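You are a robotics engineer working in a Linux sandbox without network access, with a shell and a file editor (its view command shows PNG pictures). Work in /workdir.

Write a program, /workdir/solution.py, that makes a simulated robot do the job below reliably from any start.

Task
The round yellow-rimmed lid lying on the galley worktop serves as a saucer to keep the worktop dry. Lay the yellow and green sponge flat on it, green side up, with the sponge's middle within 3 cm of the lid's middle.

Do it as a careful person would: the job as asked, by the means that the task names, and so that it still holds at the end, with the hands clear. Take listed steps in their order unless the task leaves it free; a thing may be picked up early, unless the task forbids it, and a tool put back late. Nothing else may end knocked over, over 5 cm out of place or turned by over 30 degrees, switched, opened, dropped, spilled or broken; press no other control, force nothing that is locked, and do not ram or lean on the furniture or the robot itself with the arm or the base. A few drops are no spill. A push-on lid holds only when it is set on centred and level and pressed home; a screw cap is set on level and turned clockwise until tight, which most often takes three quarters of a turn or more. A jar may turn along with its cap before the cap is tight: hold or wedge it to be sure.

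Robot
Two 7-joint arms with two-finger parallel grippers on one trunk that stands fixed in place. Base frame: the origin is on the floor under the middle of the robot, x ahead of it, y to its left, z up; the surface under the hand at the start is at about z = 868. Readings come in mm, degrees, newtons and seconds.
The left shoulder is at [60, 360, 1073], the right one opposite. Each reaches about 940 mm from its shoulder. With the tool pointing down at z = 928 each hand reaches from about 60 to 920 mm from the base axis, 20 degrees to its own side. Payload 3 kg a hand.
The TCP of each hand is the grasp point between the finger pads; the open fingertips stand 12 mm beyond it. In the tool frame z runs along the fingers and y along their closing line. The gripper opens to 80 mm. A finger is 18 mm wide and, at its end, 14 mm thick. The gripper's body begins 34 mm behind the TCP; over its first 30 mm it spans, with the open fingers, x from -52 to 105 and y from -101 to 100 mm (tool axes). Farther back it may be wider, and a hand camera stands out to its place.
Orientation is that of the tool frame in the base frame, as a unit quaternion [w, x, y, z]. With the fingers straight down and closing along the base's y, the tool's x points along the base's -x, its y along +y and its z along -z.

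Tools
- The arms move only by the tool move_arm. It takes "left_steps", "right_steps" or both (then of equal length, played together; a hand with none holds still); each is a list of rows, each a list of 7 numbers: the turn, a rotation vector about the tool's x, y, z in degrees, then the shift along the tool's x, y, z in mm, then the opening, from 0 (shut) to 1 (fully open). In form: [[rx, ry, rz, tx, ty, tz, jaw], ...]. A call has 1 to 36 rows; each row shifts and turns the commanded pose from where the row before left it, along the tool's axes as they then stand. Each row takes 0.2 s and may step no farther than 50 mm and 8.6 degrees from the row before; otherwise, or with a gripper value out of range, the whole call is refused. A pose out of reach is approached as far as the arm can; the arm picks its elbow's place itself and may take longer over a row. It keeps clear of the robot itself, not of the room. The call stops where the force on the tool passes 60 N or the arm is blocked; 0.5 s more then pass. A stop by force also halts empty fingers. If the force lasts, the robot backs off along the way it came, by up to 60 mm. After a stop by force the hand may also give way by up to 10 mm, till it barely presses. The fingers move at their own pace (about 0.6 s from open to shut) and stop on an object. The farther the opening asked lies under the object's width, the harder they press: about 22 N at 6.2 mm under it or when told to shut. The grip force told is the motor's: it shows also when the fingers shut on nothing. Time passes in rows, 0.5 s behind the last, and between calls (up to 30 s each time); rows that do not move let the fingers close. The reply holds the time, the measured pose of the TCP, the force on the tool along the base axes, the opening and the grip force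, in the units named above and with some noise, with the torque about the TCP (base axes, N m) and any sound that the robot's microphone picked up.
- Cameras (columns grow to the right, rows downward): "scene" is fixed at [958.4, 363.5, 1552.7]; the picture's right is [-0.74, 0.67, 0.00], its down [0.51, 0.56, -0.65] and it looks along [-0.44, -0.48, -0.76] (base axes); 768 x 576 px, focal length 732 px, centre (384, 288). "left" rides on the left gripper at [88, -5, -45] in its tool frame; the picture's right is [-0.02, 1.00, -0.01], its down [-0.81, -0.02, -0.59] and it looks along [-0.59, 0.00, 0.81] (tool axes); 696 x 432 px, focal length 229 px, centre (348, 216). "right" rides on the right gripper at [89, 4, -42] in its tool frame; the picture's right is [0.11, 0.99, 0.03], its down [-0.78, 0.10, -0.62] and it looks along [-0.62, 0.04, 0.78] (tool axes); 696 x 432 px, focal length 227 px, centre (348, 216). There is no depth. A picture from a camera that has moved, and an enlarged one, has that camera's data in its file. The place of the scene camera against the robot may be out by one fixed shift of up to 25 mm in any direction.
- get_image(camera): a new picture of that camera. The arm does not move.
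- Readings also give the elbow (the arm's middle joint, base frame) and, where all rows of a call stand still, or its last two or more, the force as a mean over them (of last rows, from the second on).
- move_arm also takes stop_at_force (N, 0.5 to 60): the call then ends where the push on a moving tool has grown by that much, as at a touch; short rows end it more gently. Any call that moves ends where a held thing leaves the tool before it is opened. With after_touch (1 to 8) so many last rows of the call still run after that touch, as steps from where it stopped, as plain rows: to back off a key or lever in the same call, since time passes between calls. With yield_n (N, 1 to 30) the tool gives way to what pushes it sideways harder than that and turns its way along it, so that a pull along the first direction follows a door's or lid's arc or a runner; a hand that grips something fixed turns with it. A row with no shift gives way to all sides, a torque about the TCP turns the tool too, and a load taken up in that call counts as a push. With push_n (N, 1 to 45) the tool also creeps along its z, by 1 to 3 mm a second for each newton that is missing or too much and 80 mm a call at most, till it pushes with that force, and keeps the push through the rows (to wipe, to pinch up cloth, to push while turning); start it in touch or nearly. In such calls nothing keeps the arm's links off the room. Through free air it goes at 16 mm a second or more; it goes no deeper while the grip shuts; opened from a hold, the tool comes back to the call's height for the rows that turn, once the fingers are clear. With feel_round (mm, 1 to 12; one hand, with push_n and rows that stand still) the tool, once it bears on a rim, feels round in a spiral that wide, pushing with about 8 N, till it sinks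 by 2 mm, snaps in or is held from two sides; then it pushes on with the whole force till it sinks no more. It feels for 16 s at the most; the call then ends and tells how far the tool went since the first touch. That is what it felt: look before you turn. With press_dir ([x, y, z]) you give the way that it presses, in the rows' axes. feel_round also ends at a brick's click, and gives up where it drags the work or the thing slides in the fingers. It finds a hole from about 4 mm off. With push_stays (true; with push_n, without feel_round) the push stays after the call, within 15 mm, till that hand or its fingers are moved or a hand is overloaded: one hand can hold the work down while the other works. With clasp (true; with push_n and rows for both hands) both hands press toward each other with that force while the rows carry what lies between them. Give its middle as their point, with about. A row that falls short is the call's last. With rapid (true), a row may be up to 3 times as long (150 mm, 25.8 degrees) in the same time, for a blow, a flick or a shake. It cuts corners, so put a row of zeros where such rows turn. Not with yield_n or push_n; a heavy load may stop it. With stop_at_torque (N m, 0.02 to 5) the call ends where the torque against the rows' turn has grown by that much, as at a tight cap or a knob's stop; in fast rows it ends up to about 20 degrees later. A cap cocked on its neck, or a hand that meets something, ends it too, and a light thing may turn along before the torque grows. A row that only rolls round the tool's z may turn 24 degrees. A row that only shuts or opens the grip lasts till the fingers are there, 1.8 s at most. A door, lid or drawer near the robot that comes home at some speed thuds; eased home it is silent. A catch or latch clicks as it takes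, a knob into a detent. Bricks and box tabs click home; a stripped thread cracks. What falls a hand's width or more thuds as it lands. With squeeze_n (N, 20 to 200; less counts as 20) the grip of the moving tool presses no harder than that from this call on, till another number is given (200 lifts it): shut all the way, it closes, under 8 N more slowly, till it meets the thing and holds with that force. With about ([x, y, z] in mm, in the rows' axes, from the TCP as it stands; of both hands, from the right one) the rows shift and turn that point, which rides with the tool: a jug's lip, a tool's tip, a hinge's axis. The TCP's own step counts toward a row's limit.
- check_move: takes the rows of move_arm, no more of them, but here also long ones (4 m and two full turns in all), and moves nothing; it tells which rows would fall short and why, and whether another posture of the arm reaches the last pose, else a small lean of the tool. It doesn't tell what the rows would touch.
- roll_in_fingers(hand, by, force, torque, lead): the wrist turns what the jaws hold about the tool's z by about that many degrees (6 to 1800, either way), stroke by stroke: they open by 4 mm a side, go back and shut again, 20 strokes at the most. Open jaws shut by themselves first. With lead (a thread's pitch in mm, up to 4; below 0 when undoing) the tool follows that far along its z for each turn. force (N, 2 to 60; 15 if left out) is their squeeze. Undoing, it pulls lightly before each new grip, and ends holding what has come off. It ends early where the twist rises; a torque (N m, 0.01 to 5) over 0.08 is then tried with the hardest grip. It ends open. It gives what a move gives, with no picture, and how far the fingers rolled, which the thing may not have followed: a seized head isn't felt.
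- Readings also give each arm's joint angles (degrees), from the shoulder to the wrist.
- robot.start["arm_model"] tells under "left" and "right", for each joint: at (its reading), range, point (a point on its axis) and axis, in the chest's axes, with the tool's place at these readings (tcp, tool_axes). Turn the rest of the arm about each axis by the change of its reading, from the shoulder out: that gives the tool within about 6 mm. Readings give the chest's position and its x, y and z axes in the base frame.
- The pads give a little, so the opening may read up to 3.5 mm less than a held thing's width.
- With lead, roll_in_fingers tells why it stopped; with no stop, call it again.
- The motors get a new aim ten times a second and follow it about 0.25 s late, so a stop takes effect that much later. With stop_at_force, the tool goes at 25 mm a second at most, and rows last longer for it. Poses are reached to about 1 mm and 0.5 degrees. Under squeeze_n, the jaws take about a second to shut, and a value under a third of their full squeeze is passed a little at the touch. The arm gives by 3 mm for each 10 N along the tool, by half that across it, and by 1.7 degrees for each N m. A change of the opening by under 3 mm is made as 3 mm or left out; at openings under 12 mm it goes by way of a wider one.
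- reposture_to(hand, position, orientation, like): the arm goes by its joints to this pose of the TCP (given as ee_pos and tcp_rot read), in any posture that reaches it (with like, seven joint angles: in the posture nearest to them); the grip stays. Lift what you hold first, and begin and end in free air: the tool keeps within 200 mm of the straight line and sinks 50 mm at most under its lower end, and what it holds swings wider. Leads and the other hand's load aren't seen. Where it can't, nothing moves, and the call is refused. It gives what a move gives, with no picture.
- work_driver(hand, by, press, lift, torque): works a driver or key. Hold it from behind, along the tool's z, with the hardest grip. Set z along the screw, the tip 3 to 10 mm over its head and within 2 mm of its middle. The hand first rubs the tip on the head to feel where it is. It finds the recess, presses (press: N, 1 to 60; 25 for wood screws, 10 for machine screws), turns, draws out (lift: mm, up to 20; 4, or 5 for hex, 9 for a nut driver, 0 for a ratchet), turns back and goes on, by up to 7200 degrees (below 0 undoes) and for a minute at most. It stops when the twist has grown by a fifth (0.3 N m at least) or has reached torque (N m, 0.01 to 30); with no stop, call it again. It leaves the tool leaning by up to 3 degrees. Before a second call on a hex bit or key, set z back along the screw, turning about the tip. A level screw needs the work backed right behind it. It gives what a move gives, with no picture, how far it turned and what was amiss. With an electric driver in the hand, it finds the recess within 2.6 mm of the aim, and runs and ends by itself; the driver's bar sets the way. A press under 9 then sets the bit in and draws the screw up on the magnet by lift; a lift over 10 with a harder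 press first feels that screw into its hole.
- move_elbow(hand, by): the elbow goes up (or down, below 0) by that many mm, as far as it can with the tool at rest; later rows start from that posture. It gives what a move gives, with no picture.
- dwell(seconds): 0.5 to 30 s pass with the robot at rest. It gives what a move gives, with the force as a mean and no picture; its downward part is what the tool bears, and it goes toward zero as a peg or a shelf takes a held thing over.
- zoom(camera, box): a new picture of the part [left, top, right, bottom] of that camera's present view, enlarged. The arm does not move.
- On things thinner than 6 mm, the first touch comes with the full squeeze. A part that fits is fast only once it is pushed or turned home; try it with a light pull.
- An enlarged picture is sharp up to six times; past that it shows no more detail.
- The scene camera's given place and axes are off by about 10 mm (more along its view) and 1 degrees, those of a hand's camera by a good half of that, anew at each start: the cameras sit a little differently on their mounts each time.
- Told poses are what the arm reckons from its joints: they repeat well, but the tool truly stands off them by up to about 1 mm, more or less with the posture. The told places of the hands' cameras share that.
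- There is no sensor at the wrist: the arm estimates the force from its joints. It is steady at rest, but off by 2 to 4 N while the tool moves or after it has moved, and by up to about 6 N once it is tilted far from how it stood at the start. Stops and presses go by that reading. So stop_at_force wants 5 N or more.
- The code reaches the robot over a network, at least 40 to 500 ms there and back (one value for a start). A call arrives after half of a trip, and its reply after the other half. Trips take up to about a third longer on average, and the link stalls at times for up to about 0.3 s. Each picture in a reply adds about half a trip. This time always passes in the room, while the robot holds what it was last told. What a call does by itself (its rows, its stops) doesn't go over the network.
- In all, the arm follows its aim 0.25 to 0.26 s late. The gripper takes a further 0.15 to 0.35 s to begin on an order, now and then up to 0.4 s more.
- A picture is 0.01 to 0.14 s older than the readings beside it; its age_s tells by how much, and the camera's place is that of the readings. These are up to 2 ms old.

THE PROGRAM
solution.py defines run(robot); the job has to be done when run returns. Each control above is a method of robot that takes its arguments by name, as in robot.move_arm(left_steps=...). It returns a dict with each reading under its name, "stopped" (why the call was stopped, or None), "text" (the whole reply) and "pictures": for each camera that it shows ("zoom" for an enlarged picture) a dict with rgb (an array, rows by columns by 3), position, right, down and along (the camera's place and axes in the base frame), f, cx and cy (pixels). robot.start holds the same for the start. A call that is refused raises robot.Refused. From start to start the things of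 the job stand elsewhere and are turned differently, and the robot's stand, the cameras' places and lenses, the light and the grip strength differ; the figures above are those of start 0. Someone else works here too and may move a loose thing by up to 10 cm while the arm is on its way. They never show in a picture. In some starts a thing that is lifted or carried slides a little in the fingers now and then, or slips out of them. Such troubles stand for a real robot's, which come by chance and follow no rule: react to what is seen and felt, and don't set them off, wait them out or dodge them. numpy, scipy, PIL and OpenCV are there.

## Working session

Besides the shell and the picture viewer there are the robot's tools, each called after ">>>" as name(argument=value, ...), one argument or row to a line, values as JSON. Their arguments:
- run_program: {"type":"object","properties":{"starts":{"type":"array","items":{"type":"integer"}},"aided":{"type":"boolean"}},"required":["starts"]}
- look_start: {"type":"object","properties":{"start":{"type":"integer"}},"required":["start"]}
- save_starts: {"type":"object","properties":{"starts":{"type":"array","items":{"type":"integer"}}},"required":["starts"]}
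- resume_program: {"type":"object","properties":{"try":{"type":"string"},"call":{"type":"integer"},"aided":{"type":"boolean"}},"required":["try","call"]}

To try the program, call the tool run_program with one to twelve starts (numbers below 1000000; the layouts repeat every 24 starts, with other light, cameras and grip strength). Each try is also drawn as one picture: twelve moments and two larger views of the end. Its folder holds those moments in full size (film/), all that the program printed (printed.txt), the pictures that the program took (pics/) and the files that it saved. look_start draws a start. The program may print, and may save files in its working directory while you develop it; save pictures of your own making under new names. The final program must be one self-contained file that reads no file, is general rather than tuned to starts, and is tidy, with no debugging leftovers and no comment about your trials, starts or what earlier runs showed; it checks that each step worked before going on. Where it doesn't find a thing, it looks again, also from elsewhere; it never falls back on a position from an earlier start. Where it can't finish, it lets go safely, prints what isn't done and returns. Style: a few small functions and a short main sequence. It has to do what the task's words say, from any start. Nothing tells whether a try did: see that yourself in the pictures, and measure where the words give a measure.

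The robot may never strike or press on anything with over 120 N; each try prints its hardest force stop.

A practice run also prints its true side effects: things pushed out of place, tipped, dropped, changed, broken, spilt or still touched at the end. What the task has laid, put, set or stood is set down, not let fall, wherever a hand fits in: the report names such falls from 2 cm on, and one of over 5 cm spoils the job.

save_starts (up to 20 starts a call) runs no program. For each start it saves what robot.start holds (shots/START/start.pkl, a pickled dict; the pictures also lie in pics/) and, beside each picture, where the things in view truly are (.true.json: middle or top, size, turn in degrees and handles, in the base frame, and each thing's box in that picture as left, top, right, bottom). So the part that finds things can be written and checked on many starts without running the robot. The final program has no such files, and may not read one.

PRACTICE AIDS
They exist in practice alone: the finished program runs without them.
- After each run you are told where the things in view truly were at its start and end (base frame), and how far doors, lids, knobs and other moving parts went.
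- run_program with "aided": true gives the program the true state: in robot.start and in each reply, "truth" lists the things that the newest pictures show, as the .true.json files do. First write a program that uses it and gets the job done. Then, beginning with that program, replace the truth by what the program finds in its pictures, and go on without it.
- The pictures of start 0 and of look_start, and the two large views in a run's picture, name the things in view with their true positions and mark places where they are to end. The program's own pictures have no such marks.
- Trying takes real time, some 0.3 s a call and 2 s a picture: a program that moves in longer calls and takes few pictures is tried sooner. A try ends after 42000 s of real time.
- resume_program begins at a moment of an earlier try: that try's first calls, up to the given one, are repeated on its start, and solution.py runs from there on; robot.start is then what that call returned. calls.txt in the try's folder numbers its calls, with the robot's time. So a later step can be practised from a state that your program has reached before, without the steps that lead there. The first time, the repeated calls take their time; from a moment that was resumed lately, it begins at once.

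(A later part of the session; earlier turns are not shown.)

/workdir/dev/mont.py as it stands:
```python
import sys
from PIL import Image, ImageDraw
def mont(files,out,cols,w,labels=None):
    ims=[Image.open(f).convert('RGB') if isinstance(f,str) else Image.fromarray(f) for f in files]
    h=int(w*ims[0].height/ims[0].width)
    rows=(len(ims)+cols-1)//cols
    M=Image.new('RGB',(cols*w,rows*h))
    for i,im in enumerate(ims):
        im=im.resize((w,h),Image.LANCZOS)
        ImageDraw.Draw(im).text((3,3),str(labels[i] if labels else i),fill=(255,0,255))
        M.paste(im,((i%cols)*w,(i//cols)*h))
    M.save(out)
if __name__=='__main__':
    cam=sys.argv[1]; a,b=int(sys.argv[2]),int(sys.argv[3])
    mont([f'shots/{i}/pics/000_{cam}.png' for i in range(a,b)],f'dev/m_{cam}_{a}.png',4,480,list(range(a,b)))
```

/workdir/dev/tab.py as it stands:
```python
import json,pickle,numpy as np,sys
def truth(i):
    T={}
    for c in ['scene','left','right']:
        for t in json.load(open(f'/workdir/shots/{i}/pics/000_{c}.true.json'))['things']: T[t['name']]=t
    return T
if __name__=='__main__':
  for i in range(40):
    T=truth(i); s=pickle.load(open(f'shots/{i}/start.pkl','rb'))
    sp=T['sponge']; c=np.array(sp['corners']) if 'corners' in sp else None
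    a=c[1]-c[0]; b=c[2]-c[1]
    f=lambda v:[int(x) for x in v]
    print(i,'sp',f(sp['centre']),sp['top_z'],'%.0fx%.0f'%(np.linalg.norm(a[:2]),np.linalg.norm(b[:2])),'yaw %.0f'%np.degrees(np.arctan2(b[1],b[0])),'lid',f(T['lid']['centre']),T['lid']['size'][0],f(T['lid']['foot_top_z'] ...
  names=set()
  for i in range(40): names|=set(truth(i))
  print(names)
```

View /workdir/dev/t.png

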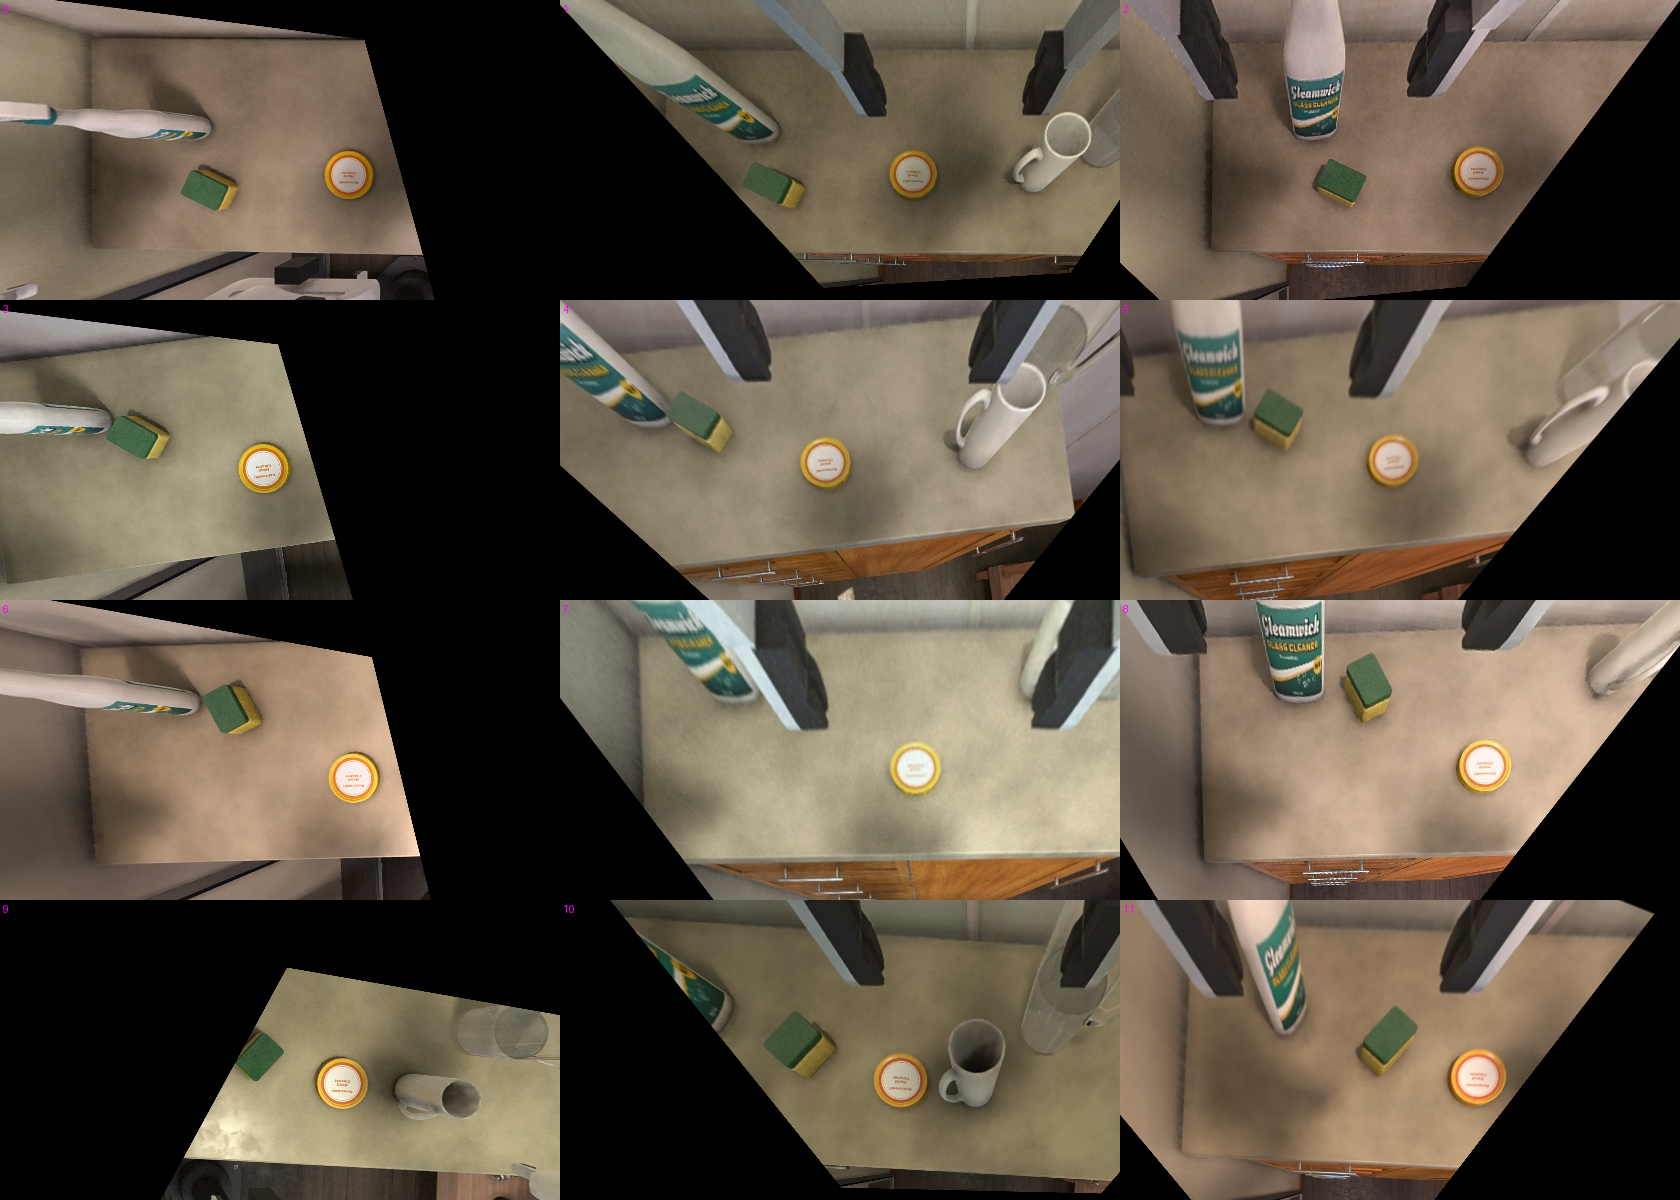

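```bash
cd /workdir; cat > dev/vis.py <<'E'
import cv2
import numpy as np
from scipy.spatial.transform import Rotation

PAD = np.array([0.0, 47.0, 2.0])


class View:
    """One picture. Places on level planes are complex numbers x + iy."""

    def __init__(self, picture, shift=0.0):
        self.eye = np.array(picture["position"], float) + shift
        self.axes = np.array([picture[k] for k in ("right", "down", "along")], float)
        self.f = picture["f"]
        self.centre = np.array([picture["cx"], picture["cy"]]) - 0.5
        rgb = cv2.GaussianBlur(picture["rgb"].astype(np.float32) + 1, (0, 0), 0.8)
        self.grey = rgb.mean(2)
        cast = np.median((rgb / self.grey[..., None])[self.grey >= np.median(self.grey)], 0)
        self.rgb = rgb / cast
        self.hue, self.saturation, _ = cv2.split(cv2.cvtColor(self.rgb / 255, cv2.COLOR_RGB2HSV))

    def rays(self, pixels):
        return np.c_[(pixels - self.centre) / self.f, np.ones(len(pixels))] @ self.axes

    def on_plane(self, pixels, z):
        rays = self.rays(pixels)
        points = self.eye + rays * ((z - self.eye[2]) / np.minimum(rays[:, 2:], -0.02))
        return points[:, 0] + 1j * points[:, 1]

    def sample(self, mask, places, z):
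        """The mask's values where these places show; False outside the picture."""
        local = (np.stack([places.real, places.imag, np.full(places.shape, z)], -1) - self.eye) @ self.axes.T
        pixels = np.rint(local[..., :2] * self.f / np.maximum(local[..., 2:], 1) + self.centre)
        column, row = np.moveaxis(np.clip(pixels, -1, mask.shape[::-1]).astype(int) + 1, -1, 0)
        return np.pad(mask, 1)[row, column]

    def coloured(self, hues, saturation):
        return (self.hue > hues[0]) & (self.hue < hues[1]) & (self.saturation > saturation) & (self.grey > 15)


def outlines(mask, least_area):
    mask = cv2.morphologyEx(mask.astype(np.uint8), cv2.MORPH_OPEN, cv2.getStructuringElement(cv2.MORPH_CROSS, (3, 3)))
    found = cv2.findContours(mask, cv2.RETR_LIST, cv2.CHAIN_APPROX_NONE)[0]
    return [c[:, 0] for c in found if -cv2.contourArea(c, True) > least_area]


def pairs(places):
    return np.c_[places.real, places.imag].astype(np.float32)


def see_lid(view, z, radii):
    warm = view.coloured((5, 70), 0.4)
    best = (0, None, None)
    for outline in outlines(warm, 100):
        edge = view.on_plane(outline, z)
        n = len(edge)
        first = np.arange(0, n, max(1, n // 40))[:, None]
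        a, b, c = (edge[(first + k * n // np.array([3, 5, 8, 14])) % n].ravel() for k in range(3))
        w = (c - a) / (b - a + 1e-6)
        middle = a + (b - a) * (w - abs(w) ** 2) / (2j * w.imag + 1e-9)
        radius = abs(a - middle)
        spokes = radius[:, None] * np.exp(2j * np.pi * np.arange(48) / 48)
        inner, rim, outer = (view.sample(m, middle[:, None] + k * spokes, z) for m, k in ((~warm, 0.55), (warm, 0.87), (~warm, 1.12)))
        share = (inner & rim & outer).mean(1) * (radius > radii[0]) * (radius < radii[1])
        i = share.argmax()
        if share[i] > max(best[0], 0.1):
            near = edge[abs(abs(edge - middle[i]) / radius[i] - 1) < 0.1] - middle[i]
            x, y, k = np.linalg.lstsq(np.c_[2 * near.real, 2 * near.imag, np.ones(len(near))], abs(near) ** 2, rcond=None)[0]
            best = (share[i], middle[i] + complex(x, y), np.sqrt(k + x * x + y * y))
    return best


def see_sponge(view, z):
    out = []
    for outline in outlines(view.coloured((95, 178), 0.17), 80):
        edge = pairs(view.on_plane(outline, z))
        (x, y), (length, width), angle = cv2.minAreaRect(edge)
        if length < width:
            length, width, angle = width, length, angle + 90
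        if 68 < length < 125 and 44 < width < 85:
            out.append((cv2.contourArea(edge) / (length * width), complex(x, y), angle, length, width))
    return sorted(out, key=lambda t: -t[0])


def meet(eyes, rays, weights=None):
    """The point nearest to all these lines of sight."""
    weights = np.ones(len(eyes)) if weights is None else weights
    across = [w * (np.eye(3) - np.outer(r, r) / (r @ r)) for r, w in zip(rays, weights)]
    return np.linalg.lstsq(np.vstack(across), np.hstack([m @ e for m, e in zip(across, eyes)]), rcond=None)[0]


def pad_rays(view, tcp, axes):
    rays = []
    for side in (1, -1):
        pad = tcp + axes @ (PAD * [1, side, 1])
        local = view.axes @ (pad - view.eye)
        u = local[:2] * view.f / local[2] + view.centre
        rows, cols = np.indices(view.grey.shape)
        near = np.hypot(cols - u[0], rows - u[1]) < 30 * view.f / local[2]
        dark, light = np.percentile(view.grey[near], [5, 70])
        mask = near & (view.grey < 0.6 * dark + 0.4 * light) & (view.saturation<0.45)
        mask = cv2.morphologyEx(mask.astype(np.uint8), cv2.MORPH_OPEN, np.ones((7, 7)))
        o = max(outlines(mask, 50), key=cv2.contourArea)
        m = cv2.moments(o)
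        rays.append((pad, view.rays(np.array([[m['m10'], m['m01']]]) / m['m00'])[0], m['m00'] * (local[2] / view.f) ** 2, o))
    return rays
E
cat > dev/t1.py <<'E'
import sys; sys.path.insert(0,'dev')
from tab import *
from vis import *
from mont import mont
np.set_printoptions(precision=1,suppress=True,linewidth=150)
E=[];A=[];ims=[];rec=[]
for i in range(40):
    T=truth(i); s=pickle.load(open(f'shots/{i}/start.pkl','rb'))
    for h in('left','right'):
        v=View(s['pictures'][h]); q=s[h+'_tcp_rot']; R=Rotation.from_quat(q[1:]+q[:1]).as_matrix(); t=np.array(s[h+'_ee_pos'])
        r=pad_rays(v,t,R); eye=meet([x[0] for x in r],[x[1] for x in r]); e=R.T@(eye-v.eye)
        E.append(e);A.append([x[2] for x in r])
        L=np.array(T['lid']['centre']); sh,m,rad=see_lid(v,L[2],(30,90))
        if sh>.8: rec.append((v.eye,eye-v.eye,np.array([m.real,m.imag,L[2]])-v.eye,L,R))
        im=s['pictures'][h]['rgb'].copy()
        for x in r: cv2.polylines(im,[x[3]],True,(255,0,0))
        if i<14: ims.append(im[252:,150:580])
E=np.array(E);print(np.median(E,0),E.std(0),E.min(0),E.max(0));print(np.percentile(A,[0,2,10,50,90,98,100]))
m=np.median(E,0)
for k in (0,.5,1):
    d=[]
    for eye,sft,ray,L,R in rec:
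        e=eye+k*(sft-R@m); ray=ray/np.linalg.norm(ray); x=L-e; d.append(x-(x@ray)*ray)
    d=np.array(d);print(k,len(d),d.mean(0),d.std(0),abs(d).max(0))
mont(ims,'dev/t.png',4,430)
E
python dev/t1.py
```

```text
[ 3.3 -0.3 -4.9] [5.7 4.  6.7] [-15.1  -9.9 -22.5] [18.4 10.6  9.7]
[205.8 226.2 262.2 340.2 459.2 531.  839. ]
0 78 [ 0.9 -1.2  0.5] [4.1 4.4 4.5] [10.2 10.  14.4]
0.5 78 [ 0.8 -0.7  0.7] [3.  2.8 3.1] [8.4 6.  8.5]
1 78 [ 0.7 -0.2  0.9] [2.6 2.1 2.3] [11.1  4.6  7. ]
```

View /workdir/dev/t.png

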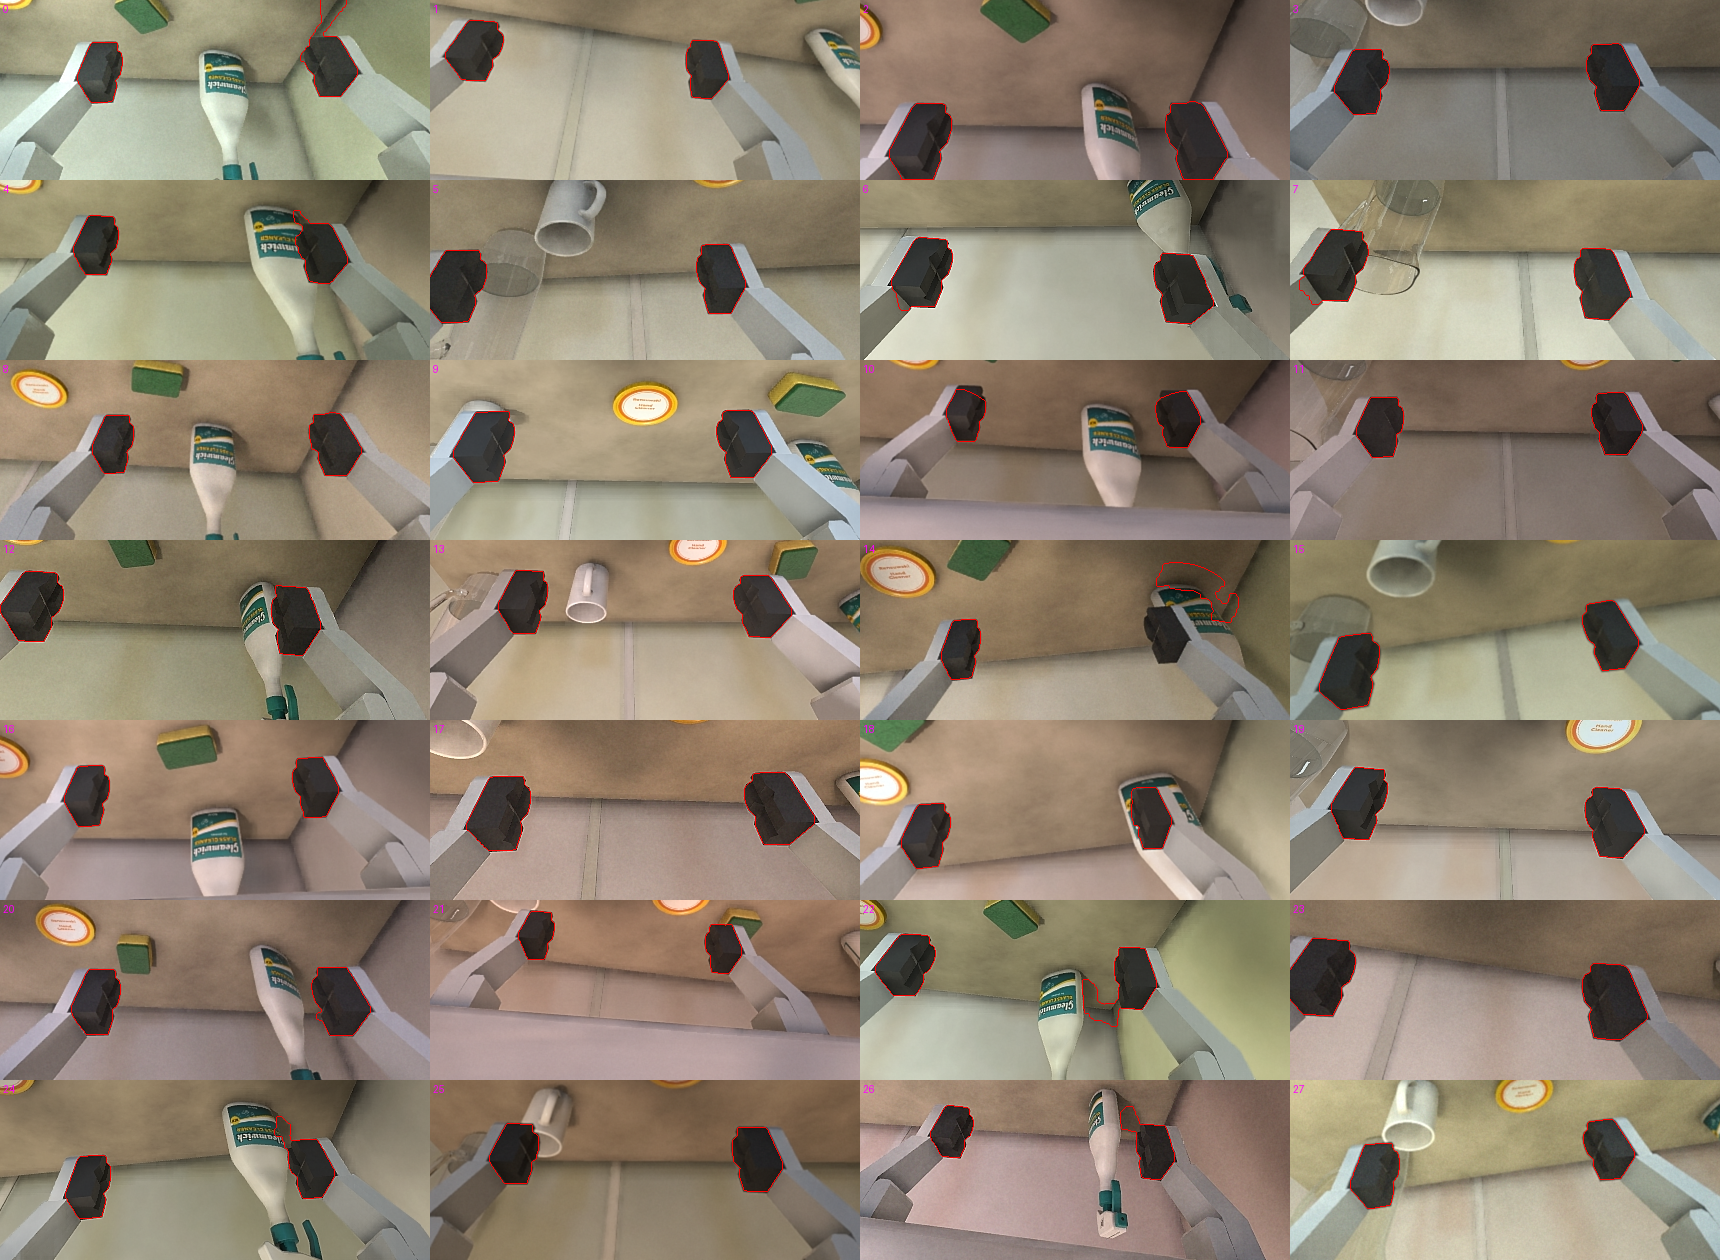

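```bash
cd /workdir; cat >> dev/vis.py <<'E'


def camera_error(view, tcp, axes, gap):
    """How far a hand camera sits off its told place (tool axes), judged by the dark finger pads."""
    told = (view.eye - tcp) @ axes
    contrast = cv2.morphologyEx(np.log(view.grey), cv2.MORPH_GRADIENT, np.ones((5, 5)))
    pads = {}
    for level in np.geomspace(15, 120, 16):
        for outline in outlines(view.grey < level, 400):
            rays = view.rays(outline) @ axes
            slopes = rays[:, 1:] / np.maximum(-rays[:, :1], 0.1)
            y, z = (told[1:] + slopes * told[0]).T
            if 12 < np.ptp(y) < 30 and 8 < np.ptp(z) < 35 and abs(abs(y.mean()) - 46) < 20 and abs(z.max() - 17) < 20:
                score = np.percentile(contrast[outline[:, 1], outline[:, 0]], [25, 50]).sum()
                side = y.mean() > 0
                if score > pads.get(side, (0.3,))[0]:
                    pads[side] = (score, slopes)
    if len(pads) < 2:
        return None
    plus, minus = pads[True][1], pads[False][1]
    depth = gap / (plus[:, 0].min() - minus[:, 0].max())
    tip = (plus[:, 1].max() + minus[:, 1].max()) / 2
    return np.array([depth - 9, gap / 2 - plus[:, 0].min() * depth, 12 - tip * (depth - 18)]) - told
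E
cat > dev/t1.py <<'E'
import sys,time; sys.path.insert(0,'dev')
from tab import *
from vis import *
np.set_printoptions(precision=1,suppress=True,linewidth=150)
E=[];rec=[];SP=[];LD=[]
for i in range(40):
    T=truth(i); s=pickle.load(open(f'shots/{i}/start.pkl','rb'))
    for h in('left','right','scene'):
        v=View(s['pictures'][h])
        L=np.array(T['lid']['centre']); sh,m,rad=see_lid(v,L[2],(30,90))
        if sh<.9: print('lid',i,h,round(sh,2),m and round(abs(m-complex(*L[:2]))))
        else: LD.append(2*rad/T['lid']['size'][0])
        c=see_sponge(v,T['sponge']['top_z']-3.5); t=complex(*T['sponge']['centre'][:2])
        if not c or abs(c[0][1]-t)>40 or c[0][0]<.85 or (len(c)>1 and c[1][0]>.6): print('sponge',i,h,[(round(x[0],2),round(abs(x[1]-t))) for x in c])
        if h=='scene': continue
        q=s[h+'_tcp_rot']; R=Rotation.from_quat(q[1:]+q[:1]).as_matrix(); t=np.array(s[h+'_ee_pos'])
        e=camera_error(v,t,R,s[h+'_finger_gap'])
        if e is None: print('none',i,h); continue
        E.append(e)
        if sh>.8: rec.append((v.eye,e,np.array([m.real,m.imag,L[2]])-v.eye,L,R))
E=np.array(E);print(np.mean(E,0),E.std(0),E.min(0),E.max(0)); print(np.percentile(LD,[0,50,100])*100)
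m=np.mean(E,0)
for k in (0,.5,1):
    d=[];M=[];b=[]
    for eye,e,ray,L,R in rec:
        e=eye+k*R@(e-m); ray=ray/np.linalg.norm(ray); x=L-e; d.append(x-(x@ray)*ray); M.append((np.eye(3)-np.outer(ray,ray))@R)
    d=np.array(d);print(k,len(d),d.mean(0),d.std(0),abs(d).max(0),np.linalg.lstsq(np.vstack(M),d.ravel())[0])
E
python dev/t1.py
```

```text
sponge 2 right [(0.84, 9)]
sponge 8 right [(0.73, 26)]
sponge 10 right []
sponge 11 right []
sponge 11 scene [(0.76, 36)]
sponge 12 scene [(0.95, 43)]
sponge 13 scene [(0.88, 45)]
sponge 14 right []
sponge 16 left []
sponge 17 right [(0.84, 4)]
lid 21 right 0.83 3
sponge 21 right []
sponge 25 right []
sponge 26 scene [(0.94, 44)]
lid 27 left 0.9 11
lid 28 left 0.62 11
none 31 left
sponge 32 right [(0.82, 26)]
sponge 33 right []
lid 34 left 0.67 9
sponge 35 right []
sponge 37 right []
sponge 38 right [(0.53, 4)]
[ 0.5 -0.  -0. ] [8.1 3.9 7.6] [-16.4  -8.6 -38.1] [51.9 15.8 13.2]
[ 94.  101.8 110.3]
0 77 [ 0.8 -1.2  0.5] [4.  4.4 4.6] [10.2 10.  14.4] [-1.7 -1.8  0.4]
0.5 77 [ 0.8 -0.5  0.5] [3.1 3.8 3.6] [13.9 17.8 14.8] [-1.3 -0.8 -0. ]
1 77 [0.7 0.1 0.6] [3.8 4.5 3.3] [28.4 29.5 17.5] [-0.8  0.1 -0.4]
```

```bash
cd /workdir; python - <<'E'
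import re
s=open('dev/vis.py').read()
s=s.replace("""    plus, minus = pads[True][1], pads[False][1]
""","""    plus, minus = pads[True][1], pads[False][1]
    camera_error.dbg=[(round(float(p[0]),2),(np.ptp(p[1],axis=0)*told[0]).round(1),round(p[1][:,1].max()*told[0]+told[2],1),round(cv2.contourArea(p[2])/cv2.contourArea(cv2.convexHull(p[2])),2),round(p[3])) for p in pads.values()]
""").replace("(score, slopes)","(score, slopes, outline, level)")
open('dev/vis.py','w').write(s)
s=open('dev/t1.py').read()
s=s.replace("        E.append(e)\n","        E.append(e)\n        if abs(e).max()>11 or i<3: print('big',i,h,e,camera_error.dbg)\n")
open('dev/t1.py','w').write(s)
E
python dev/t1.py | grep big | sed 's/np.float64//g; s/array//g'
```

```text
big 0 left [-2.6  0.1  1.3] [(1.83, ([19.3, 24.7]), (18.9), 0.96, 69), (2.14, ([17.5, 25.8]), (19.0), 0.96, 120)]
big 0 right [-5.   1.2  0.7] [(2.19, ([18.1, 26.2]), (20.9), 0.96, 104), (2.34, ([20.4, 26.1]), (21.2), 0.97, 104)]
big 1 left [2.6 0.5 8.7] [(1.24, ([16. , 21.8]), (7.5), 0.96, 52), (1.96, ([17.9, 22. ]), (6.7), 0.97, 79)]
big 1 right [ 1.1  0.5 -0.1] [(2.14, ([16.8, 24.7]), (17.7), 0.96, 69), (2.22, ([18.9, 24.5]), (17.8), 0.96, 69)]
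big 2 left [-0.7 -2.9 -0.1] [(2.06, ([19. , 24.7]), (19.0), 0.95, 52), (2.47, ([17. , 24.7]), (18.6), 0.96, 79)]
big 2 right [-1.4  1.7  2.5] [(2.43, ([20.3, 25.1]), (16.4), 0.96, 91), (2.36, ([16.9, 25.1]), (16.5), 0.96, 91)]
big 5 left [-16.4   2.3   9.4] [(0.79, ([15.2, 19.9]), (31.8), 0.52, 30), (0.56, ([18.6, 14.5]), (6.2), 0.54, 104)]
big 8 right [-10.6  -2.   13.2] [(2.22, ([23.7, 26.7]), (10.4), 0.97, 91), (2.41, ([20.9, 26.7]), (11.0), 0.97, 104)]
big 9 right [-12.1  -3.2   1.9] [(2.33, ([20.3, 29.1]), (25.6), 0.96, 91), (2.15, ([24.3, 29.6]), (26.2), 0.97, 91)]
big 16 left [  4.8   1.3 -13.4] [(2.34, ([17.6, 26.7]), (29.2), 0.97, 52), (2.23, ([22.3, 26.5]), (28.6), 0.89, 52)]
big 19 left [19.6  4.1 -9.3] [(1.9, ([22.6, 22.2]), (14.5), 0.79, 45), (2.45, ([16. , 22.6]), (14.6), 0.97, 91)]
big 21 left [-3.7  2.6 12.6] [(1.77, ([18.8, 20.3]), (6.7), 0.97, 69), (1.55, ([20.6, 14.1]), (6.1), 0.98, 120)]
big 23 left [ 51.9  15.8 -38.1] [(1.73, ([29.4,  9.4]), (30.2), 0.62, 52), (2.59, ([19.3, 25.9]), (7.1), 0.97, 79)]
big 24 right [12.2 -3.1 -9.9] [(2.31, ([16.4, 21.8]), (19.1), 0.97, 91), (2.27, ([15.1, 22. ]), (20.0), 0.95, 104)]
big 25 right [-2.7 -3.7 12.3] [(2.08, ([21.1, 23.6]), (6.4), 0.97, 69), (2.31, ([17.2, 23.3]), (6.4), 0.97, 79)]
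big 26 left [-7.3 10.2 12.2] [(2.49, ([22.8, 25. ]), (9.4), 0.97, 69), (2.24, ([16.4, 27.7]), (8.5), 0.89, 60)]
big 27 right [ -1.2  -7.4 -12.3] [(2.07, ([19.1, 26.3]), (32.4), 0.97, 120), (2.28, ([17.1, 25.8]), (32.2), 0.96, 120)]
big 36 left [16.5 -1.8 -8.1] [(1.69, ([17. , 20.6]), (15.0), 0.91, 69), (2.26, ([14. , 21.2]), (15.6), 0.96, 120)]
```

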